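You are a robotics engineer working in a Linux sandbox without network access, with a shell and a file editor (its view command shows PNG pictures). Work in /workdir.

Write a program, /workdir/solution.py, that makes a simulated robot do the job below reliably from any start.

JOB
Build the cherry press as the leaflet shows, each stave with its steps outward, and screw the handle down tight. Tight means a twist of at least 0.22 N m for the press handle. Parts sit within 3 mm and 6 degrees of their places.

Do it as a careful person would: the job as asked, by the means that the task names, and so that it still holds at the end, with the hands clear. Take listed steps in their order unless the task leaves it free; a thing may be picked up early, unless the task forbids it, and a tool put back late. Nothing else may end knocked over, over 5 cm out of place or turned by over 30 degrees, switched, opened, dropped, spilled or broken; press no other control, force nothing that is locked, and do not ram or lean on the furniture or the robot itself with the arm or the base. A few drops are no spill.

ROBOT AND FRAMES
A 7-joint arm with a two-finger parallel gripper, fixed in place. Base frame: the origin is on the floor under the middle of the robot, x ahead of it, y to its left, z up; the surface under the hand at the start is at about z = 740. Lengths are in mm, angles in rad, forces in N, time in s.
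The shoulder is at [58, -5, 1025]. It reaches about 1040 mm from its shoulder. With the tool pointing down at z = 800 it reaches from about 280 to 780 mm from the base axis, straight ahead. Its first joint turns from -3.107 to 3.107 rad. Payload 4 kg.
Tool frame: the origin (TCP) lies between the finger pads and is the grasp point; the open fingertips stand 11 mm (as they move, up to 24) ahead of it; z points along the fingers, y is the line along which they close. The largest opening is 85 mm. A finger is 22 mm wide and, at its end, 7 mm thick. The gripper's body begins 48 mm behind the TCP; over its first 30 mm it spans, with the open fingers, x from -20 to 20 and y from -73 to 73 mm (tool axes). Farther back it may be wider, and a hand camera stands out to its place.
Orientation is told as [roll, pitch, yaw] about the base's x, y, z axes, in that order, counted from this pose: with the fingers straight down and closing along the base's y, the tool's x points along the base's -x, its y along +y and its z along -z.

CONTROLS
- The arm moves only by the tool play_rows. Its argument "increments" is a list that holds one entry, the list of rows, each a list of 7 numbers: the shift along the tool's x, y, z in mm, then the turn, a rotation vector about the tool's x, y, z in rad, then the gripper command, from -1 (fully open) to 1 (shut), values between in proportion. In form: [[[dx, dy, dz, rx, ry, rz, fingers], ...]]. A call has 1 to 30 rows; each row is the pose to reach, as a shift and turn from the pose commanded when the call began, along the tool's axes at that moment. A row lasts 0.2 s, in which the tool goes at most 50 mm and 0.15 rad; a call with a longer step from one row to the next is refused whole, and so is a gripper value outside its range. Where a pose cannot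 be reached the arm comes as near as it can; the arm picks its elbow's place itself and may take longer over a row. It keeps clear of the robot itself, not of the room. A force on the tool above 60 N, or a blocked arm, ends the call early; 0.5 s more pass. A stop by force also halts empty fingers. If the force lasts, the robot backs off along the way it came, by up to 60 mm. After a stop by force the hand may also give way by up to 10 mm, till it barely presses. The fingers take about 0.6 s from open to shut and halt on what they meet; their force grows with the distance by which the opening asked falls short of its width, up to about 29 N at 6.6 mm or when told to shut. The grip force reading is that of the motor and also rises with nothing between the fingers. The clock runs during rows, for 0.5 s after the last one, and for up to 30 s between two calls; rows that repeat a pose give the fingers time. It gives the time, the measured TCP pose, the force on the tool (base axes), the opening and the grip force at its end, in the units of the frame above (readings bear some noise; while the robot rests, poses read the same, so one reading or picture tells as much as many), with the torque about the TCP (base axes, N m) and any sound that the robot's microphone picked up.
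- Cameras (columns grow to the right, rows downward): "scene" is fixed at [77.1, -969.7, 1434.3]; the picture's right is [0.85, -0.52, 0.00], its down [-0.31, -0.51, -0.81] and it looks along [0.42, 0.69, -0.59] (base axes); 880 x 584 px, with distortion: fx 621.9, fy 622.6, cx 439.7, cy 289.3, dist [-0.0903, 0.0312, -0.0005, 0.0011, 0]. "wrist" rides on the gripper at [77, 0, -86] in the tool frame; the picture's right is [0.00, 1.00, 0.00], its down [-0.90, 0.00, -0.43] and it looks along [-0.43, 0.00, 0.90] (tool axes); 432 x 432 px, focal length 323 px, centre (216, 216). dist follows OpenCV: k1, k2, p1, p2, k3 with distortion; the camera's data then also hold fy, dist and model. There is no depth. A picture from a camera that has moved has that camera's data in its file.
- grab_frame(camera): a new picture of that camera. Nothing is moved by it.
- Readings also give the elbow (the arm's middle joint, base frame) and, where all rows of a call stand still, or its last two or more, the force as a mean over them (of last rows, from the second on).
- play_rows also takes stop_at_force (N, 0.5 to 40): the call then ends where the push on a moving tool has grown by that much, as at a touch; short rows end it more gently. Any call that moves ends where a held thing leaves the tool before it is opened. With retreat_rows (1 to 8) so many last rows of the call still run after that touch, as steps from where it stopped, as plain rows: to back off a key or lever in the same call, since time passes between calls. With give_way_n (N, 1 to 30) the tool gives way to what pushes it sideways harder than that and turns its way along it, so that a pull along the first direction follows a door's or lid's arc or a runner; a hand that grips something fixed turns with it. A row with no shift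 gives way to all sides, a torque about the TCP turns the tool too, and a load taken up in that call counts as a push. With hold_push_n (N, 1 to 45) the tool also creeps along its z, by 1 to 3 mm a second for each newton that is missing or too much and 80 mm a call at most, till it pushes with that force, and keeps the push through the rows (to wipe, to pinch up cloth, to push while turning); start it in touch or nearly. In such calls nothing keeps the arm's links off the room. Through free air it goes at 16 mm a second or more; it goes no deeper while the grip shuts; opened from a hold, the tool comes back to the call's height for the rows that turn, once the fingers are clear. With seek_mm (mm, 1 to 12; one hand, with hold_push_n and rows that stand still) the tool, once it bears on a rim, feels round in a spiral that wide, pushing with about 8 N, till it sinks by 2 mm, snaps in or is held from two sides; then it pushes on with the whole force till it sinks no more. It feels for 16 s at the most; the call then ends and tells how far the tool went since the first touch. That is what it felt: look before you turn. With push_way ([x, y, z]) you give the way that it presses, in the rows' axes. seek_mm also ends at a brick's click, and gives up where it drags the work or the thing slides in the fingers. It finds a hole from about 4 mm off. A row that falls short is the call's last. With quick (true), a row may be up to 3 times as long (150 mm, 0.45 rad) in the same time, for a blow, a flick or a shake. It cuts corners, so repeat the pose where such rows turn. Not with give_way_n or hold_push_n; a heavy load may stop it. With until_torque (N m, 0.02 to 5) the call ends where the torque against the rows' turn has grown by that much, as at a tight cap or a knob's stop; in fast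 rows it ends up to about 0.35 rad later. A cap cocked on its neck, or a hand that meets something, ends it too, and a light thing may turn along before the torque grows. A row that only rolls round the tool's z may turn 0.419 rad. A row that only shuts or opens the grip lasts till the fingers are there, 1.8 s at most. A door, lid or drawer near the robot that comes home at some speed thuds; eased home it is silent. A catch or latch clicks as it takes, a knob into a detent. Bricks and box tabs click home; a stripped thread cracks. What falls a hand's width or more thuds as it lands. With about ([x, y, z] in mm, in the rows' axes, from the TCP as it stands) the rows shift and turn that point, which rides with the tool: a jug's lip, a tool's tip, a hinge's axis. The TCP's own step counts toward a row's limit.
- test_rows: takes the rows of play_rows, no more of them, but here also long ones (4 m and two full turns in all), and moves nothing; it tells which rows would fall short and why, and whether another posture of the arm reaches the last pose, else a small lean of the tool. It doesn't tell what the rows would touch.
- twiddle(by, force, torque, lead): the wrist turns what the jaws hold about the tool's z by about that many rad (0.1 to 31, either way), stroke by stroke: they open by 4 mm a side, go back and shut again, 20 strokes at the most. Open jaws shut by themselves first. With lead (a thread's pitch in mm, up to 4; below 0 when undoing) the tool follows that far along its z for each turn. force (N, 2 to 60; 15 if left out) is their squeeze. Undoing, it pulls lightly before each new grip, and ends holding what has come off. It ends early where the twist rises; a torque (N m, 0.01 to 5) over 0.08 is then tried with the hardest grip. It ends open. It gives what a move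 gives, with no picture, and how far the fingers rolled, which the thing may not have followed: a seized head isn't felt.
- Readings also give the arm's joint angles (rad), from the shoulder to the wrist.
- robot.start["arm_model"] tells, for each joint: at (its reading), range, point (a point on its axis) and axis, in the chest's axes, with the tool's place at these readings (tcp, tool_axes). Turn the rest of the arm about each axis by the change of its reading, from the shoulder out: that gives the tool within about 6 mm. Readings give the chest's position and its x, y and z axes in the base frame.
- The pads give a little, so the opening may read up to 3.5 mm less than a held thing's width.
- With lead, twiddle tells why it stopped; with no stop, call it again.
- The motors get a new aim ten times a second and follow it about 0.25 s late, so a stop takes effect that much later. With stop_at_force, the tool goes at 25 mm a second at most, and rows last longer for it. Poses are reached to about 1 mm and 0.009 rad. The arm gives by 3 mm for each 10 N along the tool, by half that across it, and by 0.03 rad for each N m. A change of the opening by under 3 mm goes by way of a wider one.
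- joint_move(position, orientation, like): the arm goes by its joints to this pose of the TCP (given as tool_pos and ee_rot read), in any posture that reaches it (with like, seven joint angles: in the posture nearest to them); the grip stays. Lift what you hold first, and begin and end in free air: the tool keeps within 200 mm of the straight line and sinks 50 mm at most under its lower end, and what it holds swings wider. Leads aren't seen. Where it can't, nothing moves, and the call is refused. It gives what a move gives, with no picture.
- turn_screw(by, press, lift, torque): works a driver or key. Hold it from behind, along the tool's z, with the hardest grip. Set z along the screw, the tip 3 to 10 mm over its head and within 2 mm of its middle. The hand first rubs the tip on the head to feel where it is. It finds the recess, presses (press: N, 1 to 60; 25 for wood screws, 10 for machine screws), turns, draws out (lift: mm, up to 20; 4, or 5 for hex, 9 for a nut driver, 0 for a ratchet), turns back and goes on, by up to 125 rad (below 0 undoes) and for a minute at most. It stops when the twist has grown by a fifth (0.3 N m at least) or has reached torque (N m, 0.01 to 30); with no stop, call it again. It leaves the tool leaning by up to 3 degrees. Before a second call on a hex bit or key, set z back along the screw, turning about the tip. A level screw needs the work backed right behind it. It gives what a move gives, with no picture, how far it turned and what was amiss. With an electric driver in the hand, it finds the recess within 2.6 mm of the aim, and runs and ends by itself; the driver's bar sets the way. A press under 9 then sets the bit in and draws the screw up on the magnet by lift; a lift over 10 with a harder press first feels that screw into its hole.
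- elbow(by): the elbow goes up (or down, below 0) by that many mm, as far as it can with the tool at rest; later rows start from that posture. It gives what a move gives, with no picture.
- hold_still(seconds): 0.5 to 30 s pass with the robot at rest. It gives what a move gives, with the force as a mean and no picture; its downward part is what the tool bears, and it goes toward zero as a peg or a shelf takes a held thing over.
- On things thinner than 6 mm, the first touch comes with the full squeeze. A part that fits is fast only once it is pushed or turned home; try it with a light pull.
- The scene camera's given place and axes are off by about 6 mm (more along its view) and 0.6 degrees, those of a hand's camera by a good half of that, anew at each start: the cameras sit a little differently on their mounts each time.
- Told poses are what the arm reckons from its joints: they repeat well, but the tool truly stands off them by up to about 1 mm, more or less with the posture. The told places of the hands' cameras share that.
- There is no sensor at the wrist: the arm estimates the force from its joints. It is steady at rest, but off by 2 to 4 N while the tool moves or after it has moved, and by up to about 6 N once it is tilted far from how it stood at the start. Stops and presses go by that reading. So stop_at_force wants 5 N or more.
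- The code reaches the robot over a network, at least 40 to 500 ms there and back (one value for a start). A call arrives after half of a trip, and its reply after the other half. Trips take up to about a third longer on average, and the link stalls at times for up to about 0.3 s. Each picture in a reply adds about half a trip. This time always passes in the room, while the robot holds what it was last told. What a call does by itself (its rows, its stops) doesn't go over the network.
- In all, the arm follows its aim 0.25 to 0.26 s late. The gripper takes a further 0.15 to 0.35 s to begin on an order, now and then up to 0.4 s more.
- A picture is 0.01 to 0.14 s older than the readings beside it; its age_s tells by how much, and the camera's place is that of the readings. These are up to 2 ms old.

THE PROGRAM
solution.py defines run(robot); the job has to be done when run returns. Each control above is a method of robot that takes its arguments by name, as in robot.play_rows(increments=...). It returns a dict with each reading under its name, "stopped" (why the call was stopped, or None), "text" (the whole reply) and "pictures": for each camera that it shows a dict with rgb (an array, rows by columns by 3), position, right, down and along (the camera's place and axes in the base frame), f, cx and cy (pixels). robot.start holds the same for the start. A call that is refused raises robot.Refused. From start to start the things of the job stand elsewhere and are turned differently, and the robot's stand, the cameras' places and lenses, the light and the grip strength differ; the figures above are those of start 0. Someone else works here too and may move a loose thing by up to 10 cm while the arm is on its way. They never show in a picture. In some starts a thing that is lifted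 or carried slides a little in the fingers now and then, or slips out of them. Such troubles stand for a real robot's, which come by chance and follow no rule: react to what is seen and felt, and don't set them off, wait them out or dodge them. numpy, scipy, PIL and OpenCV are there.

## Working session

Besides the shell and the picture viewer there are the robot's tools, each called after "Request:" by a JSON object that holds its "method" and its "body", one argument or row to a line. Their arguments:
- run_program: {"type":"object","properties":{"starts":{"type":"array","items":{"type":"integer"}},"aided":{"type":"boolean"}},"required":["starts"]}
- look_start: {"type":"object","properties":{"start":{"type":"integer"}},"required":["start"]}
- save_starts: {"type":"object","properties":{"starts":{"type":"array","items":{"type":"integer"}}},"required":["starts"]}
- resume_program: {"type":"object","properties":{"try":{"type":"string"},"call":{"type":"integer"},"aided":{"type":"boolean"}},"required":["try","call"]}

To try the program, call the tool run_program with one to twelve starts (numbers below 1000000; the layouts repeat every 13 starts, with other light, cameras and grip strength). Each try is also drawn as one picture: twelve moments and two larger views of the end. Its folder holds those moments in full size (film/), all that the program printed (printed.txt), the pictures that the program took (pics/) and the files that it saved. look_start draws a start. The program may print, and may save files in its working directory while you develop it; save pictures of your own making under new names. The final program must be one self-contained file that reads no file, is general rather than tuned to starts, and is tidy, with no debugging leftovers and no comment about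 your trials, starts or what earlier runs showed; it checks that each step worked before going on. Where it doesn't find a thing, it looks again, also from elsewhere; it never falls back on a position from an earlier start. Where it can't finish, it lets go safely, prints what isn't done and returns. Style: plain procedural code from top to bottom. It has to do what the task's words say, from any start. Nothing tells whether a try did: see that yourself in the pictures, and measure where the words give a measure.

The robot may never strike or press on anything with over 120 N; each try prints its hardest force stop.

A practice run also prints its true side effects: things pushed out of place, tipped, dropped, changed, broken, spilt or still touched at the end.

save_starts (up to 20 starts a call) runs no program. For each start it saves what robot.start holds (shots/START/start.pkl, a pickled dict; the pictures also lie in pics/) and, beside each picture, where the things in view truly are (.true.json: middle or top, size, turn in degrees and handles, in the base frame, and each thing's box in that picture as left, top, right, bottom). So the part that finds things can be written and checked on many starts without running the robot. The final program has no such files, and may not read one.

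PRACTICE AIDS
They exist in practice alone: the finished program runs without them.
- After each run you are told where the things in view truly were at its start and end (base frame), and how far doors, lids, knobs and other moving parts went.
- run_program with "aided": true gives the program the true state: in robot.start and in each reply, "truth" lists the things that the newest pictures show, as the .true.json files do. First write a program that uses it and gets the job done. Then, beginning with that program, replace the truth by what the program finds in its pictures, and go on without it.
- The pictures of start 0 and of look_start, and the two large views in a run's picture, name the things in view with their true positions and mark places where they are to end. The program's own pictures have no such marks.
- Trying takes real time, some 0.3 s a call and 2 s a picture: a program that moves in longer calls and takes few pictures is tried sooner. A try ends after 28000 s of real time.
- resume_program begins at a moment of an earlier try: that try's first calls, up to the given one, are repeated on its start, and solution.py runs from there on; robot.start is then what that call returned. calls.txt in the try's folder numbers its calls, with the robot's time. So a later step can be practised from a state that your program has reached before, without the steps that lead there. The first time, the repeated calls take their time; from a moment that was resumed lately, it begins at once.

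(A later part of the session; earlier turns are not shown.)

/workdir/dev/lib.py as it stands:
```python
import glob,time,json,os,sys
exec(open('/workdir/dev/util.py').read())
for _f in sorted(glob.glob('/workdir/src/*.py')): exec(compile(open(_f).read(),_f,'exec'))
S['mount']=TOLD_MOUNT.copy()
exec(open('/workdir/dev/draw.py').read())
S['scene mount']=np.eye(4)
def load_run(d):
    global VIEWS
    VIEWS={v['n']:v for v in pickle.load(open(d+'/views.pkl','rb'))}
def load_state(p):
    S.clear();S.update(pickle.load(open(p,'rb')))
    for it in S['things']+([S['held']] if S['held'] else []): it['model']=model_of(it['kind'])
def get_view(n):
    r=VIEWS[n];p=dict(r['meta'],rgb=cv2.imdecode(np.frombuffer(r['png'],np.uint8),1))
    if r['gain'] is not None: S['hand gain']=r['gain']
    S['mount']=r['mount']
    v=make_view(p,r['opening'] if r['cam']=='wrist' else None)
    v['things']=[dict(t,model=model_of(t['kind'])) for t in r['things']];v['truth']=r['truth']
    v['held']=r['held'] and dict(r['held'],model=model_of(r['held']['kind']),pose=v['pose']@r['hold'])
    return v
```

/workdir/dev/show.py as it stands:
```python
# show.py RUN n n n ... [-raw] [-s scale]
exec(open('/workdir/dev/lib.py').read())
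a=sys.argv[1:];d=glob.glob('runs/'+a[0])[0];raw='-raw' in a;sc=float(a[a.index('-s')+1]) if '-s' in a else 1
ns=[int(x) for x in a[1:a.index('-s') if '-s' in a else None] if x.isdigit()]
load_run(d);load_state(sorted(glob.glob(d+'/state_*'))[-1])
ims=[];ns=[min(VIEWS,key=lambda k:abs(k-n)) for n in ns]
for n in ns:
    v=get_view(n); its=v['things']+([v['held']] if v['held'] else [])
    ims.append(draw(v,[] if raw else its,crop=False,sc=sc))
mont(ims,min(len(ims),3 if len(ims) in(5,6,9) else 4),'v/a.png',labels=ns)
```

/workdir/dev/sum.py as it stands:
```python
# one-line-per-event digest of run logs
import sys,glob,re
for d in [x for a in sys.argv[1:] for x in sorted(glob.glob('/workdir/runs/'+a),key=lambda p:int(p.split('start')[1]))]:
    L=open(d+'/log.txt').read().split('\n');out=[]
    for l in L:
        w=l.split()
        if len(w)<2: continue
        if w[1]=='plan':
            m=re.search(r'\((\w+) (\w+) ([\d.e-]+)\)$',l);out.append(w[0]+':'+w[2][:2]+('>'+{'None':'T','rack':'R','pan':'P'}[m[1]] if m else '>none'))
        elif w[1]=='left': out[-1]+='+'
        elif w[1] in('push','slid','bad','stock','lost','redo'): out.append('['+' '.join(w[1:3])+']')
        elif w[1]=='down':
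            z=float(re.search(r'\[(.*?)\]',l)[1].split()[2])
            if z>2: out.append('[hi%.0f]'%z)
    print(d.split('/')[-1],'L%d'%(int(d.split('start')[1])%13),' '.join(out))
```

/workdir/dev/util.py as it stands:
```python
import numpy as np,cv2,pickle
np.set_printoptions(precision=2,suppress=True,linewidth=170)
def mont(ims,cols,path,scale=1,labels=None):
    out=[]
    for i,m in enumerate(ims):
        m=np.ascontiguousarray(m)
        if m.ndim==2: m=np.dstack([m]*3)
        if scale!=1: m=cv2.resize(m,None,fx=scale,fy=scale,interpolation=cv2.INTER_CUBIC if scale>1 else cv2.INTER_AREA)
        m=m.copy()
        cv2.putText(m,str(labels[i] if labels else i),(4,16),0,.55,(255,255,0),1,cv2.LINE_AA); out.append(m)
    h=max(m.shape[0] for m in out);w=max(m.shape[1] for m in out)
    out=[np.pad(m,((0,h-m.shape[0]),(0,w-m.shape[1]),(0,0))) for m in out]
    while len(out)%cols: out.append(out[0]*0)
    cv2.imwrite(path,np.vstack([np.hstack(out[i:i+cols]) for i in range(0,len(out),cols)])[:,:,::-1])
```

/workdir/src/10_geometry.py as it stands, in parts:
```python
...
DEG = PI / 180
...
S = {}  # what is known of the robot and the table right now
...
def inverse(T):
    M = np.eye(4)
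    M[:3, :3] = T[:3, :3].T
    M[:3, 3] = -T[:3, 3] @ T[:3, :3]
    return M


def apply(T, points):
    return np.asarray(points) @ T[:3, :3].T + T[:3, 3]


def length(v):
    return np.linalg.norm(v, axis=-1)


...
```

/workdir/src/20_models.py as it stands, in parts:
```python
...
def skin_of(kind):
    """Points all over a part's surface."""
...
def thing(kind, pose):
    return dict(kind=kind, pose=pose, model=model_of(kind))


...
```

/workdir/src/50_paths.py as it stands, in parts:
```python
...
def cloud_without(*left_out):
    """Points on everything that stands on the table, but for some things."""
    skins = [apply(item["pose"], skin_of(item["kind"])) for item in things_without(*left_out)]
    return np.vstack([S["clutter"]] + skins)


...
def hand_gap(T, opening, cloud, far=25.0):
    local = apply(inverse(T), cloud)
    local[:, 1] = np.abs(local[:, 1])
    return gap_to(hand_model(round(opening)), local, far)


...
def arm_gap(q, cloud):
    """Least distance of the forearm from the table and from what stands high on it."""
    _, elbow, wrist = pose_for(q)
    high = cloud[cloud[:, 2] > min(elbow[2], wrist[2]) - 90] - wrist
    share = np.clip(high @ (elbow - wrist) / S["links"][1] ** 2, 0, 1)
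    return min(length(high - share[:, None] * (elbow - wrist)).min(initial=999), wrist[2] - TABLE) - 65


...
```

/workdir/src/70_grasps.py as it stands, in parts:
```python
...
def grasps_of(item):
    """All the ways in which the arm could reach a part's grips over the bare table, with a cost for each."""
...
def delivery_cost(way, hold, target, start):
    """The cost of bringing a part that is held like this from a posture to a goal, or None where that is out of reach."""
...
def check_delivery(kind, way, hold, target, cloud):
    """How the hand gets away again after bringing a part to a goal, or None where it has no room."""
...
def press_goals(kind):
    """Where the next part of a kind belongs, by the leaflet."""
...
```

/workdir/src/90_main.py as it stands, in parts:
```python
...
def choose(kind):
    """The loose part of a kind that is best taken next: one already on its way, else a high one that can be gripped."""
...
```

Request:
{"method": "run_program", "body": {
  "starts": [0,1,2,3,4,5,7,8,9,12],
  "aided": true
}}

```text
start 0: the program ran to its end; ended at 1081 s after 620 calls; force stops 0; side effects: none; picture: runs/015_start0/film.png
truly, at the start (base frame, mm): cherry press pan middle [592.0, -177.0, 844.0], turned 87.0 degrees; oak stave middle [455.0, 108.0, 747.0], turned 154.0 degrees; oak stave middle [771.0, -98.0, 749.0], turned 105.0 degrees; oak stave middle [783.0, 82.0, 749.0], turned 43.0 degrees; oak stave middle [485.0, 33.0, 749.0], turned 13.0 degrees; oak stave middle [466.0, 166.0, 763.0], turned -16.0 degrees; oak stave middle [665.0, 247.0, 749.0], turned -113.0 degrees; oak stave middle [830.0, 86.0, 757.0], turned -59.0 degrees; oak stave middle [423.0, -117.0, 749.0], turned -93.0 degrees; wide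 hoop middle [433.0, -476.0, 748.0], turned 70.0 degrees; narrow hoop middle [645.0, -380.0, 748.0], turned -90.0 degrees; pressing plunger middle [724.0, -582.0, 790.0], turned -76.0 degrees; spacer block middle [387.0, 131.0, 748.0], turned 178.0 degrees; spacer block middle [492.0, 317.0, 748.0], turned -156.0 degrees; thrust collar middle [411.0, -260.0, 746.0], turned -64.0 degrees; press handle middle [553.0, -671.0, 756.0], turned 128.0 degrees
truly, at the end (base frame, mm): cherry press pan middle [592.0, -177.0, 844.0], turned 87.0 degrees; oak stave middle [620.0, -138.0, 845.0], turned -48.0 degrees; oak stave middle [536.0, -214.0, 845.0], turned 133.0 degrees; oak stave middle [616.0, -218.0, 845.0], turned -138.0 degrees; oak stave middle [581.0, -120.0, 845.0], turned -4.0 degrees; oak stave middle [522.0, -172.0, 845.0], turned 87.0 degrees; oak stave middle [540.0, -134.0, 845.0], turned 42.0 degrees; oak stave middle [635.0, -179.0, 845.0], turned -94.0 degrees; oak stave middle [575.0, -233.0, 845.0], turned 177.0 degrees; wide hoop middle [578.0, -176.0, 830.0], turned 87.0 degrees; narrow hoop middle [645.0, -380.0, 748.0], turned -90.0 degrees; pressing plunger middle [724.0, -582.0, 790.0], turned -76.0 degrees; spacer block middle [387.0, 131.0, 748.0], turned 178.0 degrees; spacer block middle [492.0, 317.0, 748.0], turned -156.0 degrees; thrust collar middle [411.0, -260.0, 746.0], turned -64.0 degrees; press handle middle [553.0, -671.0, 756.0], turned 128.0 degrees
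failed wide hoop
calls 620 real 1017 cpu 123

start 1: the program ran to its end; ended at 1132 s after 550 calls; force stops 0; side effects: none; picture: runs/015_start1/film.png
truly, at the start (base frame, mm): cherry press pan middle [689.0, 55.0, 844.0], turned -89.0 degrees; oak stave middle [908.0, 347.0, 749.0], turned -24.0 degrees; oak stave middle [581.0, 319.0, 759.0], turned 160.0 degrees; oak stave middle [685.0, 459.0, 749.0], turned -104.0 degrees; oak stave middle [717.0, 190.0, 749.0], turned -92.0 degrees; oak stave middle [738.0, 495.0, 749.0], turned -109.0 degrees; oak stave middle [578.0, 260.0, 749.0], turned -13.0 degrees; oak stave middle [468.0, 262.0, 749.0], turned -165.0 degrees; oak stave middle [649.0, 223.0, 767.0], turned 171.0 degrees; wide hoop middle [568.0, -169.0, 748.0], turned 2.0 degrees; narrow hoop middle [765.0, -152.0, 748.0], turned -96.0 degrees; pressing plunger middle [701.0, -338.0, 790.0], turned 111.0 degrees; spacer block middle [512.0, 143.0, 748.0], turned -152.0 degrees; spacer block middle [549.0, 445.0, 748.0], turned 69.0 degrees; thrust collar middle [501.0, -38.0, 746.0], turned -72.0 degrees; press handle middle [574.0, -483.0, 756.0], turned -29.0 degrees
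truly, at the end (base frame, mm): cherry press pan middle [689.0, 55.0, 844.0], turned -89.0 degrees; oak stave middle [908.0, 347.0, 749.0], turned -24.0 degrees; oak stave middle [621.0, 496.0, 747.0], turned 147.0 degrees; oak stave middle [646.0, 55.0, 845.0], turned 91.0 degrees; oak stave middle [717.0, 190.0, 749.0], turned -92.0 degrees; oak stave middle [668.0, 292.0, 800.0], turned -180.0 degrees; oak stave middle [575.0, -325.0, 747.0], turned 150.0 degrees; oak stave middle [704.0, -1.0, 845.0], turned -178.0 degrees; oak stave middle [659.0, 221.0, 767.0], turned -173.0 degrees; wide hoop middle [568.0, -169.0, 748.0], turned 2.0 degrees; narrow hoop middle [765.0, -152.0, 748.0], turned -96.0 degrees; pressing plunger middle [701.0, -338.0, 790.0], turned 111.0 degrees; spacer block middle [512.0, 143.0, 748.0], turned -152.0 degrees; spacer block middle [549.0, 445.0, 748.0], turned 70.0 degrees; thrust collar middle [501.0, -38.0, 746.0], turned -72.0 degrees; press handle middle [574.0, -483.0, 756.0], turned -29.0 degrees
failed stave
calls 540 real 1108 cpu 176

start 2: the program ran to its end; ended at 2980 s after 1713 calls; force stops 0; side effects: none; picture: runs/015_start2/film.png
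truly, at the start (base frame, mm): cherry press pan middle [466.0, 366.0, 844.0], turned -41.0 degrees; oak stave middle [45.0, 483.0, 749.0], turned -71.0 degrees; oak stave middle [579.0, 523.0, 749.0], turned 79.0 degrees; oak stave middle [314.0, 794.0, 749.0], turned 101.0 degrees; oak stave middle [472.0, 590.0, 749.0], turned -30.0 degrees; oak stave middle [121.0, 497.0, 760.0], turned -36.0 degrees; oak stave middle [60.0, 677.0, 749.0], turned 36.0 degrees; oak stave middle [176.0, 349.0, 749.0], turned -70.0 degrees; oak stave middle [473.0, 512.0, 749.0], turned 77.0 degrees; wide hoop middle [542.0, 127.0, 748.0], turned -30.0 degrees; narrow hoop middle [657.0, 263.0, 748.0], turned -46.0 degrees; pressing plunger middle [848.0, 186.0, 790.0], turned -123.0 degrees; spacer block middle [234.0, 447.0, 748.0], turned -38.0 degrees; spacer block middle [125.0, 448.0, 748.0], turned 146.0 degrees; thrust collar middle [326.0, 260.0, 746.0], turned -29.0 degrees; press handle middle [733.0, -18.0, 756.0], turned 97.0 degrees
truly, at the end (base frame, mm): cherry press pan middle [466.0, 366.0, 844.0], turned -41.0 degrees; oak stave middle [431.0, 414.0, 845.0], turned 49.0 degrees; oak stave middle [532.0, 380.0, 845.0], turned -87.0 degrees; oak stave middle [479.0, 320.0, 845.0], turned -176.0 degrees; oak stave middle [518.0, 339.0, 845.0], turned -131.0 degrees; oak stave middle [513.0, 420.0, 845.0], turned -41.0 degrees; oak stave middle [471.0, 433.0, 845.0], turned 3.0 degrees; wide hoop middle [116.0, 721.0, 748.0], turned -150.0 degrees; narrow hoop middle [657.0, 263.0, 748.0], turned -46.0 degrees; pressing plunger middle [848.0, 186.0, 790.0], turned -123.0 degrees; spacer block middle [234.0, 447.0, 748.0], turned -38.0 degrees; spacer block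 middle [125.0, 448.0, 748.0], turned 146.0 degrees; press handle middle [733.0, -18.0, 756.0], turned 97.0 degrees; stave holder middle [313.0, 598.0, 749.0], turned -43.0 degrees; canning jar middle [332.0, 1011.0, 799.0], turned -56.0 degrees
The wide hoop slipped out of the fingers.
failed wide hoop
calls 1711 real 3201 cpu 338

start 3: the program ran to its end; ended at 1825 s after 766 calls; force stops 0; side effects: none; picture: runs/015_start3/film.png
truly, at the start (base frame, mm): cherry press pan middle [520.0, 238.0, 844.0], turned -45.0 degrees; oak stave middle [126.0, 344.0, 749.0], turned -108.0 degrees; oak stave middle [618.0, 371.0, 749.0], turned -25.0 degrees; oak stave middle [226.0, 603.0, 749.0], turned -148.0 degrees; oak stave middle [584.0, 484.0, 755.0], turned -147.0 degrees; oak stave middle [283.0, 617.0, 757.0], turned 77.0 degrees; oak stave middle [405.0, 139.0, 749.0], turned -20.0 degrees; oak stave middle [578.0, 444.0, 749.0], turned 150.0 degrees; oak stave middle [576.0, 60.0, 749.0], turned -16.0 degrees; wide hoop middle [663.0, -76.0, 748.0], turned 127.0 degrees; narrow hoop middle [745.0, 135.0, 748.0], turned -126.0 degrees; pressing plunger middle [847.0, 19.0, 790.0], turned 86.0 degrees; spacer block middle [260.0, 259.0, 748.0], turned 11.0 degrees; spacer block middle [144.0, 430.0, 748.0], turned 60.0 degrees; thrust collar middle [370.0, 145.0, 746.0], turned 118.0 degrees; press handle middle [812.0, -188.0, 756.0], turned 120.0 degrees
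truly, at the end (base frame, mm): cherry press pan middle [520.0, 238.0, 844.0], turned -45.0 degrees; oak stave middle [530.0, 191.0, 845.0], turned -180.0 degrees; oak stave middle [531.0, 305.0, 845.0], turned 0.0 degrees; oak stave middle [471.0, 315.0, 747.0], turned 98.0 degrees; oak stave middle [490.0, 207.0, 845.0], turned 135.0 degrees; oak stave middle [473.0, 247.0, 845.0], turned 90.0 degrees; oak stave middle [571.0, 288.0, 845.0], turned -45.0 degrees; oak stave middle [571.0, 207.0, 845.0], turned -135.0 degrees; oak stave middle [587.0, 248.0, 845.0], turned -90.0 degrees; wide hoop middle [663.0, -76.0, 748.0], turned 127.0 degrees; narrow hoop middle [745.0, 135.0, 748.0], turned -126.0 degrees; pressing plunger middle [847.0, 19.0, 790.0], turned 86.0 degrees; spacer block middle [260.0, 259.0, 748.0], turned 11.0 degrees; spacer block middle [144.0, 430.0, 748.0], turned 60.0 degrees; thrust collar middle [370.0, 145.0, 746.0], turned 118.0 degrees; press handle middle [812.0, -188.0, 756.0], turned 120.0 degrees
The stave slipped out of the fingers.
The stave slipped out of the fingers.
failed stave
calls 764 real 1569 cpu 279

start 4: the program ran to its end; ended at 4557 s after 2192 calls; force stops 0; side effects: none; picture: runs/015_start4/film.png
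truly, at the start (base frame, mm): cherry press pan middle [492.0, -40.0, 844.0], turned -90.0 degrees; oak stave middle [616.0, 411.0, 749.0], turned 91.0 degrees; oak stave middle [401.0, 40.0, 749.0], turned -4.0 degrees; oak stave middle [750.0, 158.0, 749.0], turned 5.0 degrees; oak stave middle [668.0, 262.0, 757.0], turned -42.0 degrees; oak stave middle [537.0, 342.0, 759.0], turned 165.0 degrees; oak stave middle [699.0, 183.0, 747.0], turned -169.0 degrees; oak stave middle [322.0, 225.0, 749.0], turned -93.0 degrees; oak stave middle [711.0, -36.0, 749.0], turned -44.0 degrees; wide hoop middle [368.0, -309.0, 748.0], turned -6.0 degrees; narrow hoop middle [569.0, -323.0, 748.0], turned -80.0 degrees; pressing plunger middle [556.0, -559.0, 790.0], turned 53.0 degrees; spacer block middle [321.0, 53.0, 748.0], turned -164.0 degrees; spacer block middle [329.0, 308.0, 748.0], turned 65.0 degrees; thrust collar middle [298.0, -73.0, 746.0], turned 80.0 degrees; press handle middle [412.0, -573.0, 756.0], turned -136.0 degrees
truly, at the end (base frame, mm): cherry press pan middle [492.0, -40.0, 844.0], turned -90.0 degrees; oak stave middle [547.0, 1.0, 845.0], turned -45.0 degrees; oak stave middle [466.0, 1.0, 845.0], turned 45.0 degrees; oak stave middle [506.0, 18.0, 845.0], turned 0.0 degrees; oak stave middle [547.0, -79.0, 845.0], turned -135.0 degrees; oak stave middle [450.0, -40.0, 845.0], turned 91.0 degrees; oak stave middle [506.0, -96.0, 845.0], turned -179.0 degrees; oak stave middle [564.0, -39.0, 845.0], turned -89.0 degrees; oak stave middle [466.0, -80.0, 845.0], turned 136.0 degrees; wide hoop middle [745.0, 141.0, 748.0], turned 150.0 degrees; narrow hoop middle [569.0, -323.0, 748.0], turned -80.0 degrees; pressing plunger middle [556.0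, -559.0, 790.0], turned 53.0 degrees; spacer block middle [321.0, 53.0, 748.0], turned -164.0 degrees; spacer block middle [330.0, 316.0, 748.0], turned 67.0 degrees; thrust collar middle [298.0, -73.0, 746.0], turned 80.0 degrees; press handle middle [412.0, -573.0, 756.0], turned -136.0 degrees
failed wide hoop
calls 2190 real 5440 cpu 491

start 5: the program ran to its end; ended at 1583 s after 634 calls; force stops 0; side effects: none; picture: runs/015_start5/film.png
truly, at the start (base frame, mm): cherry press pan middle [381.0, -388.0, 844.0], turned -135.0 degrees; oak stave middle [370.0, -271.0, 749.0], turned -58.0 degrees; oak stave middle [644.0, -350.0, 758.0], turned -149.0 degrees; oak stave middle [503.0, -302.0, 761.0], turned 138.0 degrees; oak stave middle [742.0, -330.0, 749.0], turned -80.0 degrees; oak stave middle [411.0, -83.0, 749.0], turned 107.0 degrees; oak stave middle [757.0, -218.0, 749.0], turned 111.0 degrees; oak stave middle [575.0, -450.0, 749.0], turned -114.0 degrees; oak stave middle [258.0, -281.0, 749.0], turned 118.0 degrees; wide hoop middle [145.0, -446.0, 748.0], turned -25.0 degrees; narrow hoop middle [272.0, -589.0, 748.0], turned -137.0 degrees; pressing plunger middle [124.0, -766.0, 790.0], turned -71.0 degrees; spacer block middle [436.0, -153.0, 748.0], turned -132.0 degrees; spacer block middle [581.0, -24.0, 748.0], turned 22.0 degrees; thrust collar middle [368.0, -195.0, 746.0], turned -53.0 degrees; press handle middle [-4.0, -577.0, 756.0], turned 39.0 degrees
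truly, at the end (base frame, mm): cherry press pan middle [381.0, -388.0, 844.0], turned -135.0 degrees; oak stave middle [351.0, -358.0, 845.0], turned 44.0 degrees; oak stave middle [418.0, -341.0, 749.0], turned 173.0 degrees; oak stave middle [391.0, -456.0, 845.0], turned 180.0 degrees; oak stave middle [448.0, -399.0, 845.0], turned -90.0 degrees; oak stave middle [391.0, -342.0, 845.0], turned -1.0 degrees; oak stave middle [431.0, -439.0, 845.0], turned -135.0 degrees; oak stave middle [258.0, -281.0, 749.0], turned 118.0 degrees; wide hoop middle [145.0, -446.0, 748.0], turned -25.0 degrees; narrow hoop middle [272.0, -589.0, 748.0], turned -137.0 degrees; pressing plunger middle [124.0, -766.0, 790.0], turned -71.0 degrees; spacer block middle [436.0, -153.0, 748.0], turned -132.0 degrees; spacer block middle [581.0, -24.0, 748.0], turned 22.0 degrees; thrust collar middle [368.0, -195.0, 746.0], turned -53.0 degrees; press handle middle [-4.0, -577.0, 756.0], turned 39.0 degrees; stave holder middle [594.0, -212.0, 749.0], turned -135.0 degrees
The stave slipped out of the fingers.
The stave slipped out of the fingers.
failed stave
calls 633 real 1259 cpu 162

start 7: the program ran to its end; ended at 2000 s after 880 calls; force stops 0; side effects: none; picture: runs/015_start7/film.png
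truly, at the start (base frame, mm): cherry press pan middle [561.0, 281.0, 844.0], turned -138.0 degrees; oak stave middle [366.0, 107.0, 749.0], turned 29.0 degrees; oak stave middle [530.0, 443.0, 747.0], turned 152.0 degrees; oak stave middle [297.0, 267.0, 749.0], turned -91.0 degrees; oak stave middle [146.0, 322.0, 749.0], turned 102.0 degrees; oak stave middle [451.0, 534.0, 747.0], turned -138.0 degrees; oak stave middle [169.0, 517.0, 749.0], turned 45.0 degrees; oak stave middle [575.0, 438.0, 747.0], turned -38.0 degrees; oak stave middle [217.0, 238.0, 749.0], turned 49.0 degrees; wide hoop middle [541.0, 13.0, 748.0], turned -45.0 degrees; narrow hoop middle [707.0, 123.0, 748.0], turned 62.0 degrees; pressing plunger middle [880.0, -20.0, 790.0], turned -166.0 degrees; spacer block middle [407.0, 206.0, 748.0], turned -49.0 degrees; spacer block middle [242.0, 390.0, 748.0], turned -48.0 degrees; thrust collar middle [410.0, 109.0, 746.0], turned 12.0 degrees; press handle middle [805.0, -85.0, 756.0], turned 130.0 degrees
truly, at the end (base frame, mm): cherry press pan middle [561.0, 281.0, 844.0], turned -138.0 degrees; oak stave middle [532.0, 313.0, 845.0], turned 40.0 degrees; oak stave middle [513.0, 275.0, 845.0], turned 87.0 degrees; oak stave middle [608.0, 229.0, 845.0], turned -138.0 degrees; oak stave middle [567.0, 215.0, 844.0], turned 177.0 degrees; oak stave middle [528.0, 233.0, 845.0], turned 132.0 degrees; wide hoop middle [571.0, 272.0, 830.0], turned -138.0 degrees; narrow hoop middle [570.0, 272.0, 875.0], turned 42.0 degrees; pressing plunger middle [723.0, 88.0, 790.0], turned -164.0 degrees; spacer block middle [407.0, 206.0, 748.0], turned -49.0 degrees; spacer block middle [242.0, 390.0, 748.0], turned -48.0 degrees; thrust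 collar middle [410.0, 109.0, 746.0], turned 12.0 degrees; press handle middle [805.0, -85.0, 756.0], turned 130.0 degrees; cherry press leaflet middle [875.0, 290.0, 873.0], turned -40.0 degrees
failed plunger
calls 877 real 2668 cpu 1062

start 8: the program ran to its end; ended at 1177 s after 617 calls; force stops 0; side effects: none; picture: runs/015_start8/film.png
truly, at the start (base frame, mm): cherry press pan middle [535.0, 380.0, 844.0], turned -34.0 degrees; oak stave middle [196.0, 370.0, 749.0], turned 104.0 degrees; oak stave middle [272.0, 286.0, 749.0], turned 66.0 degrees; oak stave middle [431.0, 250.0, 749.0], turned 97.0 degrees; oak stave middle [476.0, 200.0, 749.0], turned -65.0 degrees; oak stave middle [217.0, 487.0, 749.0], turned 49.0 degrees; oak stave middle [433.0, 709.0, 749.0], turned 169.0 degrees; oak stave middle [345.0, 256.0, 749.0], turned 150.0 degrees; oak stave middle [164.0, 627.0, 749.0], turned 95.0 degrees; wide hoop middle [781.0, -33.0, 748.0], turned 30.0 degrees; narrow hoop middle [725.0, 239.0, 748.0], turned -41.0 degrees; pressing plunger middle [962.0, 73.0, 790.0], turned 43.0 degrees; spacer block middle [318.0, 334.0, 748.0], turned 104.0 degrees; spacer block middle [135.0, 444.0, 748.0], turned 76.0 degrees; thrust collar middle [572.0, 121.0, 746.0], turned 32.0 degrees; press handle middle [546.0, 180.0, 756.0], turned 46.0 degrees
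truly, at the end (base frame, mm): cherry press pan middle [535.0, 380.0, 844.0], turned -34.0 degrees; oak stave middle [497.0, 424.0, 845.0], turned 56.0 degrees; oak stave middle [488.0, 381.0, 845.0], turned 100.0 degrees; oak stave middle [533.0, 447.0, 845.0], turned 11.0 degrees; oak stave middle [553.0, 336.0, 845.0], turned -169.0 degrees; oak stave middle [575.0, 438.0, 845.0], turned -33.0 degrees; oak stave middle [511.0, 345.0, 845.0], turned 146.0 degrees; oak stave middle [599.0, 402.0, 845.0], turned -80.0 degrees; oak stave middle [590.0, 360.0, 845.0], turned -125.0 degrees; wide hoop middle [543.0, 392.0, 830.0], turned 146.0 degrees; narrow hoop middle [725.0, 239.0, 748.0], turned -41.0 degrees; pressing plunger middle [962.0, 73.0, 790.0], turned 43.0 degrees; spacer block middle [318.0, 334.0, 748.0], turned 104.0 degrees; spacer block middle [135.0, 444.0, 748.0], turned 76.0 degrees; thrust collar middle [572.0, 121.0, 746.0], turned 32.0 degrees; press handle middle [546.0, 180.0, 756.0], turned 46.0 degrees
failed wide hoop
calls 615 real 1071 cpu 116

start 9: the program ran to its end; ended at 2200 s after 862 calls; force stops 0; side effects: none; picture: runs/015_start9/film.png
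truly, at the start (base frame, mm): cherry press pan middle [379.0, 450.0, 844.0], turned -45.0 degrees; oak stave middle [-7.0, 567.0, 749.0], turned 27.0 degrees; oak stave middle [270.0, 509.0, 749.0], turned 128.0 degrees; oak stave middle [155.0, 556.0, 749.0], turned 61.0 degrees; oak stave middle [265.0, 817.0, 749.0], turned 3.0 degrees; oak stave middle [82.0, 452.0, 749.0], turned 10.0 degrees; oak stave middle [494.0, 617.0, 749.0], turned 31.0 degrees; oak stave middle [416.0, 762.0, 749.0], turned -109.0 degrees; oak stave middle [176.0, 491.0, 749.0], turned -131.0 degrees; wide hoop middle [434.0, 196.0, 748.0], turned 13.0 degrees; narrow hoop middle [592.0, 368.0, 748.0], turned 47.0 degrees; pressing plunger middle [734.0, 232.0, 790.0], turned -29.0 degrees; spacer block middle [266.0, 327.0, 748.0], turned 158.0 degrees; spacer block middle [17.0, 700.0, 748.0], turned 58.0 degrees; thrust collar middle [193.0, 396.0, 746.0], turned -113.0 degrees; press handle middle [666.0, 99.0, 756.0], turned -47.0 degrees
truly, at the end (base frame, mm): cherry press pan middle [379.0, 450.0, 844.0], turned -45.0 degrees; oak stave middle [429.0, 420.0, 845.0], turned -135.0 degrees; oak stave middle [430.0, 500.0, 845.0], turned -45.0 degrees; oak stave middle [446.0, 460.0, 845.0], turned -91.0 degrees; oak stave middle [389.0, 404.0, 845.0], turned -180.0 degrees; oak stave middle [349.0, 500.0, 845.0], turned 45.0 degrees; oak stave middle [332.0, 460.0, 845.0], turned 90.0 degrees; oak stave middle [389.0, 517.0, 844.0], turned 0.0 degrees; oak stave middle [349.0, 420.0, 845.0], turned 135.0 degrees; wide hoop middle [390.0, 460.0, 830.0], turned -45.0 degrees; narrow hoop middle [388.0, 462.0, 875.0], turned 135.0 degrees; pressing plunger middle [669.0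, 268.0, 790.0], turned -6.0 degrees; spacer block middle [266.0, 327.0, 748.0], turned 158.0 degrees; spacer block middle [17.0, 700.0, 748.0], turned 58.0 degrees; thrust collar middle [193.0, 396.0, 746.0], turned -113.0 degrees; press handle middle [666.0, 99.0, 756.0], turned -47.0 degrees
failed plunger
calls 858 real 2655 cpu 1036

start 12: the program ran to its end; ended at 1019 s after 474 calls; force stops 0; side effects: none; picture: runs/015_start12/film.png
truly, at the start (base frame, mm): cherry press pan middle [549.0, 393.0, 844.0], turned -49.0 degrees; oak stave middle [341.0, 797.0, 749.0], turned 150.0 degrees; oak stave middle [229.0, 392.0, 749.0], turned -117.0 degrees; oak stave middle [419.0, 471.0, 749.0], turned 135.0 degrees; oak stave middle [169.0, 700.0, 756.0], turned -64.0 degrees; oak stave middle [517.0, 701.0, 749.0], turned 117.0 degrees; oak stave middle [128.0, 644.0, 749.0], turned 152.0 degrees; oak stave middle [154.0, 461.0, 749.0], turned -40.0 degrees; oak stave middle [448.0, 227.0, 749.0], turned 111.0 degrees; wide hoop middle [582.0, 126.0, 748.0], turned -49.0 degrees; narrow hoop middle [731.0, 233.0, 748.0], turned 138.0 degrees; pressing plunger middle [915.0, 93.0, 790.0], turned 158.0 degrees; spacer block middle [307.0, 393.0, 748.0], turned -52.0 degrees; spacer block middle [140.0, 521.0, 748.0], turned 68.0 degrees; thrust collar middle [348.0, 278.0, 746.0], turned 72.0 degrees; press handle middle [780.0, -17.0, 756.0], turned -152.0 degrees
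truly, at the end (base frame, mm): cherry press pan middle [549.0, 393.0, 844.0], turned -49.0 degrees; oak stave middle [339.0, 685.0, 800.0], turned -135.0 degrees; oak stave middle [522.0, 445.0, 845.0], turned 41.0 degrees; oak stave middle [419.0, 471.0, 749.0], turned 135.0 degrees; oak stave middle [517.0, 365.0, 845.0], turned 131.0 degrees; oak stave middle [598.0, 359.0, 845.0], turned -138.0 degrees; oak stave middle [128.0, 644.0, 749.0], turned 152.0 degrees; oak stave middle [261.0, 607.0, 800.0], turned -135.0 degrees; oak stave middle [375.0, 650.0, 800.0], turned -135.0 degrees; wide hoop middle [582.0, 126.0, 748.0], turned -49.0 degrees; narrow hoop middle [731.0, 233.0, 748.0], turned 138.0 degrees; pressing plunger middle [915.0, 93.0, 790.0], turned 158.0 degrees; spacer block middle [307.0, 393.0, 748.0], turned -52.0 degrees; spacer block middle [140.0, 521.0, 748.0], turned 68.0 degrees; thrust collar middle [348.0, 278.0, 746.0], turned 72.0 degrees; press handle middle [780.0, -17.0, 756.0], turned -152.0 degrees
failed stave
calls 474 real 1022 cpu 204
```

```bash
cd /workdir; python3 dev/sum.py "015_*" | sed 's/ \([0-9]*\):st>R \([0-9]*\):st>P+/ ok/g' | cut -c1-480; python3 dev/moves.py "015_*" | cut -c1-300; grep -h -E 'refused|no route|no way|relocate|aside' runs/015_*/log.txt | cut -d' ' -f2-4 | sed 's/[0-9.]\+/N/g' | sort | uniq -c; grep -h elbow runs/015_*/log.txt | head -4
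```

```text
015_start0 L0 [stock 17] ok ok 142:st>T ok 216:st>R 234:st>P [slid 0.502] [slid 0.467] [hi4]+ ok 320:st>T ok 389:st>T ok ok 504:wi>P [slid 0.128]
015_start1 L1 [stock 17] 43:st>none [push (0.333] 56:st>R [slid 0.673] 73:st>P ok 144:st>R 161:st>P [slid 0.472] [hi3]+ 193:st>R 209:st>R 228:st>P 245:st>R 264:st>R [slid 0.48] 282:st>P 300:st>R [slid 0.329] [hi2] [hi2] [hi3] [slid 0.61] 453:st>R 473:st>none [push (0.444] 488:st>R 508:st>R 523:st>R
015_start2 L2 [stock 17] 49:st>R 69:st>P [slid 0.499]+ ok 139:st>T ok 213:st>T ok ok 332:st>T ok ok 454:st>none [push (2.16] 468:st>none [push (1.53] 482:st>T ok 553:wi>P [slid 0.591] 651:wi>P [slid 0.17] 754:wi>P [slid 0.605] [slid 0.139] 848:wi>P [slid 0.168] [slid 0.593] [slid 0.605] [slid 0.311] 935:wi>P [slid 0.174] [slid 0.616] 1024:wi>P 1127:wi>P [slid 0.149] [slid 0.227] 1243:wi>P [slid 0.15] [slid 0.596] [slid 0.244] [hi3] 1324:wi>P [slid 0.252] [slid 0.53] [slid 0.2
015_start3 L3 [stock 17] 48:st>T ok 114:st>R 131:st>P ok ok 243:st>T ok ok 364:st>none [push (0.455] 379:st>T ok 445:st>T 465:st>R ok 551:st>none [push (16.6] 567:st>none [push (16.4] 583:st>none [push (16.4] 601:st>none [push (16.4] 616:st>none [push (16.4] 630:st>none [push (16.5] 646:st>none [push (16.4] 692:st>none [push (16.4] 709:st>none [push (16.4] 725:st>none [push (16.4] 738:st>none [push (16.4] 755:st>none [push (16.4]
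015_start4 L4 [stock 17] 51:st>R 70:st>P 91:st>T 100:st>T ok ok 218:st>T ok 285:st>T ok ok 566:st>none [push (-1.07] ok ok 686:st>T ok 752:wi>P 858:wi>P 965:wi>P 1075:wi>P 1182:wi>P 1291:wi>P 1400:wi>P 1544:wi>P 1653:wi>P 1761:wi>P 1869:wi>P 1979:wi>P 2087:wi>P
015_start5 L5 [stock 17] ok 96:st>R 110:st>T 134:st>R ok ok ok 287:st>T ok 356:st>T 384:st>R ok 448:st>R 463:st>none [push (15.6] 478:st>R 494:st>none [push (15.6] 508:st>R 522:st>none [push (15.9] 538:st>R 552:st>none [push None] 559:st>R 572:st>none [push None] 578:st>R 591:st>none [push None] 627:st>R
015_start7 L7 [stock 17] ok 91:st>R [hi11] 116:st>P+ ok ok ok ok 330:st>none [push (-0.388] 341:st>T 362:st>R 379:st>P ok 475:st>T ok 542:wi>P [slid 0.331]+ 569:na>P+ 594:pl>T 616:pl>T 636:pl>T 656:pl>T 676:pl>T 695:pl>T 714:pl>T 764:pl>T 784:pl>T 803:pl>T 823:pl>T 843:pl>T 862:pl>T
015_start8 L8 [stock 17] 47:st>T ok ok ok ok 251:st>T ok ok ok ok 465:wi>P [slid 0.19] [slid 0.598] 500:wi>P [slid 0.131]
015_start9 L9 [stock 17] 49:st>R ok 108:st>T ok ok 233:st>T ok ok ok ok 450:st>none [push (2.13] 461:st>R 480:st>P 498:st>P+ 526:wi>P+ 551:na>P [slid 0.532] [hi4]+ 577:pl>T 598:pl>T 617:pl>T 636:pl>T 656:pl>T 676:pl>T 695:pl>T 745:pl>T 764:pl>T 783:pl>T 802:pl>T 822:pl>T 843:pl>T
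015_start12 L12 [stock 17] ok 95:st>T ok ok 209:st>T 229:st>R 247:st>R 266:st>R 283:st>R 305:st>R 323:st>R 340:st>R 356:st>R 373:st>R 396:st>R 420:st>R 439:st>R 457:st>R
015_start0 520p:stave[3 4 0] 520p:stave[-2 4 0] 520p:stave[1 6 0] 522p:stave[-3 -3 0] 522p:stave[ 2 -4 0] 522p:stave[-1 -5 0] 523p:stave[2 4 1] 523p:stave[-2 5 1] 523p:stave[1 5 0] 525p:stave[-2 -5 -1] 525p:stave[ 2 -5 -1] 525p:stave[-1 -6 0]
015_start1 48p:stave[ 7 -4 0] 75p:stave[ 0 -38 28] 77p:stave[-1 0 50] 78p:stave[-32 -14 -22] 79p:stave[32 43 67] 80p:stave[ 0  1 -51] 81p:stave[ 5 5 -5] 83p:stave[-5 -6 6] 84j:stave[-4 -8 -4] 86j:stave[ 4 -42 23] 87p:stave[ -1  0 -50] 89p:stave[ 21 115 -52] 91p:stave[ 0 -1 51] 92j:stave[-15 31 -29] 
015_start2 459p:stave[-21 -28  0] 472p:stave[-13 -21  0]
015_start3 143j:staveDROP[ 138 -130 -99] 369p:stave[-13 -6 -1] 471p:staveDROP[-4 4 0] 555p:stave[35 27 0]
015_start4 84j:stave[ 11 -39  1] 84j:stave[ 5 -12  0] 86p:stave[-4 4 -1] 92p:block[1 6 0] 95p:stave[-1 -4 -5] 95p:stave[ 0 -12  0] 290p:stave[ 23 -62  0] 570p:stave[-23 -38  0]
015_start5 107j:stave[-57 -22 -12] 143p:staveDROP[-4 5 0] 393j:staveDROP[ -3  3 -236] 468p:stave[-23 14  0] 498p:stave[ 6 -18  0] 528p:stave[-9 -7 0]
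015_start7 334p:stave[-21 -25  0] 381p:stave[-15 15 13] 382p:stave[ 1 -41 49] 383j:stave[36 61 26] 384p:stave[ 0  0 -50] 385p:stave[ 0 -7 -4] 387p:stave[-1 7 4] 388p:stave[ 1 8 14] 390j:stave[ 33 -32 -10] 392j:stave[167  8 -34] 394j:stave[-52  8 -18] 396p:stave[ 23 17 -37] 558p:stave[-5 0 0] 558p:st
015_start8 479p:stave[ 4 -4 0] 479p:stave[ 1 -4 0] 481p:stave[-3 3 0] 514p:stave[-1 4 0] 514p:stave[-4 3 0] 516p:stave[ 3 -3 0] 517p:stave[-1 4 0] 517p:stave[-4 3 0] 519p:stave[ 1 -4 0] 519p:stave[ 4 -3 0]
015_start9 52p:stave[-7 4 0] 54p:stave[-71 46  0] 454p:stave[ -1 -67  0]
015_start12 
     35 aside
     26 refused it found
    183 relocate pan [npNfloatN(N),
     26 relocate rack [npNfloatN(N),
75 elbow [  3.4   9.9   4.3  11.7 -11.   12.4 -11.5] 186 [666.9 274.3 854.4]
76 elbow [  2.9   9.8   3.2  11.7 -10.2  12.  -11.8] 187 [666.9 274.3 854.3]
230 elbow [ 5.  12.1 -3.   2.8  4.3 17.6 10.2] 496 [667.2 304.1 904.7]
231 elbow [ 5.  12.1 -3.   2.8  4.3 17.6 10.2] 497 [667.1 304.3 904.5]
```

```bash
cd /workdir && grep -h refused runs/015_*/log.txt | cut -d' ' -f2- | sort | uniq -c; for i in 0 1 2 3 4 5 7 8 9 12; do echo -n "$i: "; grep refused runs/015_start$i/log.txt | cut -d' ' -f1 | tr '\n' ' '; done; echo; awk '$1>=504' runs/015_start0/log.txt | grep -v checkpoint | cut -c1-130 | head -42; python3 dev/show.py 015_start0 511 514 516 518 520 521 523 524
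```

```text
     26 refused it found no way there; nothing moved
0: 1: 64 77 219 319 329 350 360 370 380 390 2: 433 1235 3: 483 544 4: 315 714 5: 222 7: 369 422 755 8: 399 554 9: 142 193 408 735 12: 
504 plan wide hoop e0.74 at[ 433. -475.  748.] d[ 0.1  0.7 -0. ] tilt 0/0 (pan lug 0.122)
509 pregrasp 0.661 0.515 [-0.  -0.7  0. ]
513 hold 0.676 [-1.1 -0.1  0.5] [-0.1 -0.2 -0.1] 6.9
516 hold 0.749 [-1.1 -0.1  1.4] [-0.  -0.3 -0. ] 6.9
516 fixture 0.744 [ 0.4 -0.8 -0.3] [-0.  -0.   0.1]
518 hold 0.736 [ 0.4 -0.1 -0.3] [-0.1  0.2  0. ] 6.9
518 fixture 0.751 [ 0.7 -0.7 -0.2] [-0.1  0.   0.2]
520 down [-0.4  0.2 -4. ] [-0.2, -0.4, -0.7]
521 slid 0.128 -11.2 6.39
521 hold 0.442 [  6.8  -0.1 -28. ] [ -0.  -10.8  -0.1] 6.9
522 aside
523   ! play_rows stopped in row 24: the force on the tool changed by as much as was asked; the commanded pose now lies on the row
```

View /workdir/v/a.png

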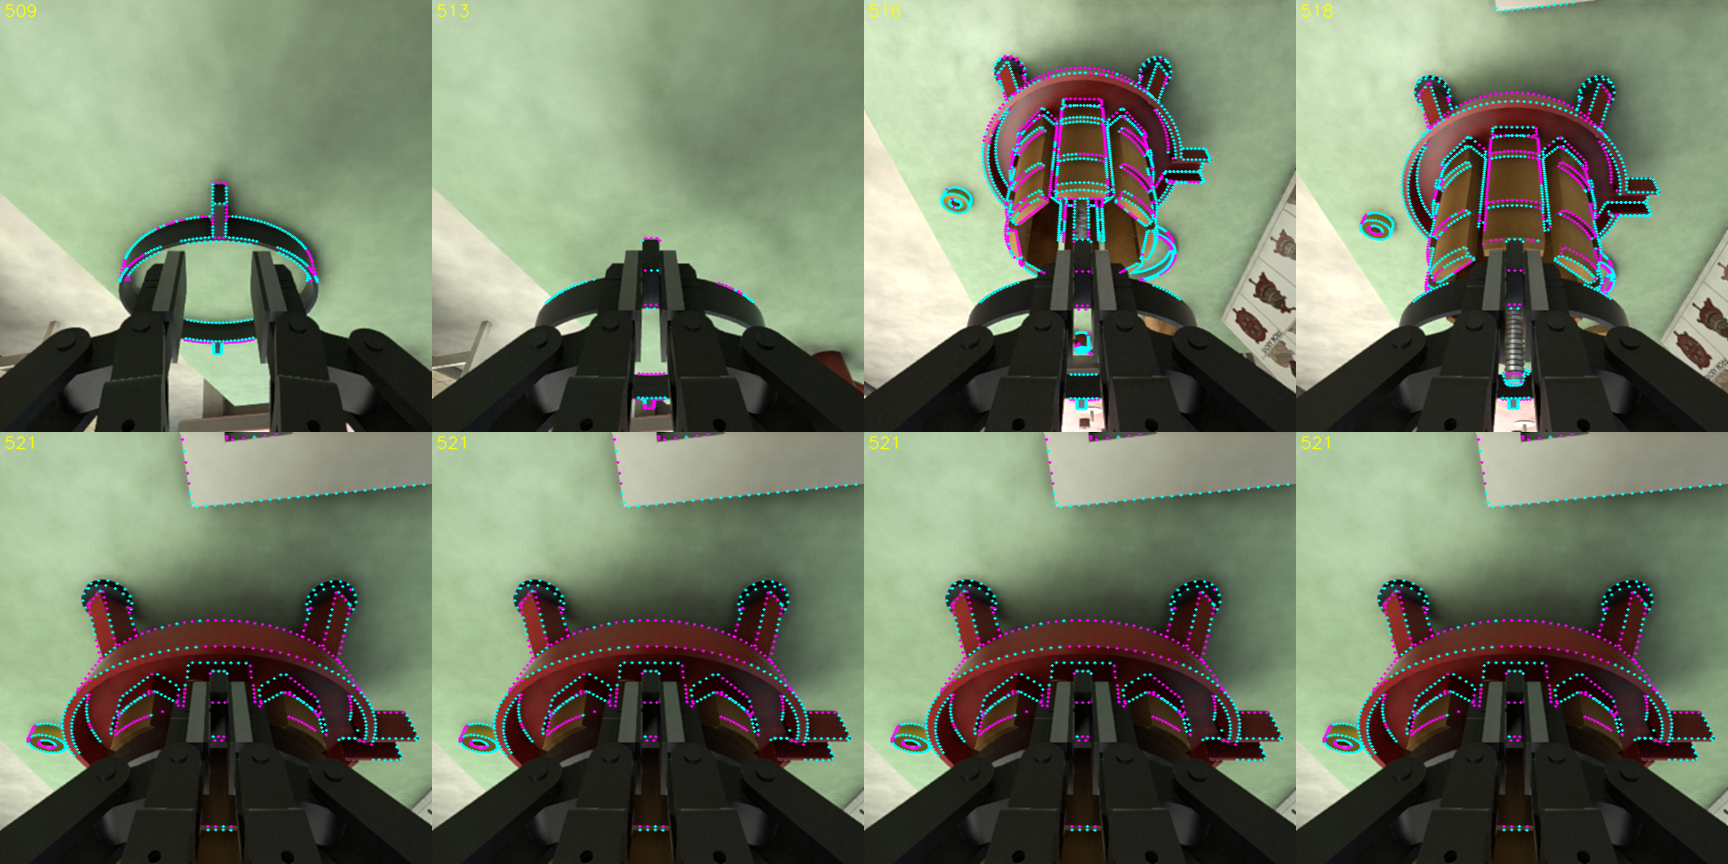

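```bash
cd /workdir && cat > /tmp/a.py <<'E'
exec(open('/workdir/dev/lib.py').read())
np.set_printoptions(precision=2,suppress=True,linewidth=150)
load_state(sorted(glob.glob('runs/015_start9/state_06*'))[0])
item=choose('plunger');cloud=cloud_without(item)
G=press_goals('plunger');gs=sorted(grasps_of(item),key=lambda g:g['cost'])
seen=set()
for g in gs:
    lean=round(np.arccos(-g['hold'][2,2])/DEG);key=(lean,round(g['hold'][2,3]))
    if key in seen or lean>21: continue
    seen.add(key)
    for t in G[:3]:
        T=t['pose']@inverse(g['hold'])
        print(key,[round(float(hand_gap(T,38+s,cloud,9)),1) for s in(0,5.5,8,14)],{k:round(float(hand_gap(T,44,apply(it['pose'],skin_of(it['kind'])),9)),1) for k,it in(('pan',S['pan']),)},end=' ')
    print()
print('L12')
load_state(sorted(glob.glob('runs/015_start12/state_024*'))[0])
item=choose('stave');cloud=cloud_without(item);G=press_goals('stave');t=G[0];print(length(t['pose'][:2,3]-S['shoulder'][:2]))
st=thing('stave',t['pose'])
for g in grasps_of(st):
    if g['way']['name']=='top': print(round(np.arcsin(g['hold'][2,0])/DEG),g['posture'],round(float(hand_gap(g['tool'],10,cloud,9)),1),round(float(hand_gap(g['tool'],10,S['clutter'],9)),1),round(arm_gap(g['posture'],cloud)),bool(check_delivery('stave',g['way'],g['hold'],t,cloud)),delivery_cost(g['way'],g['hold'],t,g['posture']))
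E
python3 /tmp/a.py; awk '$1>=752 && $1<=790' runs/015_start4/log.txt | cut -c1-150; awk '$1>=56 && $1<=100' runs/015_start1/log.txt | cut -c1-120
```

```text
752 plan wide hoop e0.79 at[ 368. -308.  748.] d[ 0.4  0.6 -0. ] tilt 0/0 (pan lug 0.13)
755 pregrasp 0.688 0.581 [-0.1  0.  -0. ]
759 hold 0.721 [-1.9  0.1  2. ] [-0.1 -0.4 -0.1] 7.3
762 hold 0.75 [-0.3  0.1  0.2] [-0.  -0.1 -0.1] 7.3
762 fixture 0.488 [ 0.6  0.  -0.5] [-0. -0. -0.]
771 relocate pan [np.float64(0.5108916425391224), None] [497.2 -29.7 844. ]
773 hold 0.757 [-0.   0.1  0.2] [ 0.  -0.  -0.1] 7.3
773 fixture 0.488 [ 0.   0.6 -0.4] [ 0.  -0.   0.2]
782 relocate pan [np.float64(0.5113047730319278), None] [497.2 -29.5 843.9]
784 hold 0.762 [0.  0.2 0.4] [ 0.1  0.2 -0.1] 7.3
784 fixture 0.481 [-0.3  0.2 -0.3] [0.  0.  0.1]
56 plan stave e0.85 at[581. 319. 758.] d[ 0.5 -0.4 -1.2] tilt 78/77 (rack width 2.81)
60 pregrasp 0.914 0.733 [0.1 0.2 0. ]
64 hold 0.857 [-0.2  0.1 -0.4] [-0.1  1.1  0. ] 34
64 refused it found no way there; nothing moved
67 hold 0.56 [ 0.1 -0.1  0.6] [-0.1 -1.2  0. ] 34
67 fixture 0.882 [ 1.3 -0.9 -0.2] [0.  0.  0.8]
69 down [ 0.7  0.6 -0.5] [-2.8, -1.0, 6.1]
70 slid 0.673 221 245
70 hold 0.83 [-0.1 -0.1 -0.9] [-0.   2.2 -0. ] 34
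73 == checkpoint clock 182 real 213 cpu 49
73 plan stave e0.83 at[666. 343. 800.] d[ 0.2 -0.5  0.5] tilt 0/0 (pan top 0.847)
75 elbow [  3.4   9.9   4.3  11.7 -11.   12.4 -11.5] 186 [666.9 274.3 854.4]
76 elbow [  2.9   9.8   3.2  11.7 -10.2  12.  -11.8] 187 [666.9 274.3 854.3]
77 refused it found no way there; nothing moved
82 pregrasp 0.0257 0.79 [-0.4  0.  -0. ]
82 == checkpoint clock 202 real 233 cpu 50
88 == checkpoint clock 211 real 247 cpu 52
95 plan stave e0.59 at[686. 458. 749.] d[ 0.7 -0.9 -0. ] tilt 90/90 (rack width 2.26)
99 pregrasp 0.877 0.893 [0.9 0.1 0. ]/tmp/a.py:8: RuntimeWarning: invalid value encountered in arccos
  lean=round(np.arccos(-g['hold'][2,2])/DEG);key=(lean,round(g['hold'][2,3]))
Traceback (most recent call last):
  File "/tmp/a.py", line 8, in <module>
    lean=round(np.arccos(-g['hold'][2,2])/DEG);key=(lean,round(g['hold'][2,3]))
ValueError: cannot convert float NaN to integer
```

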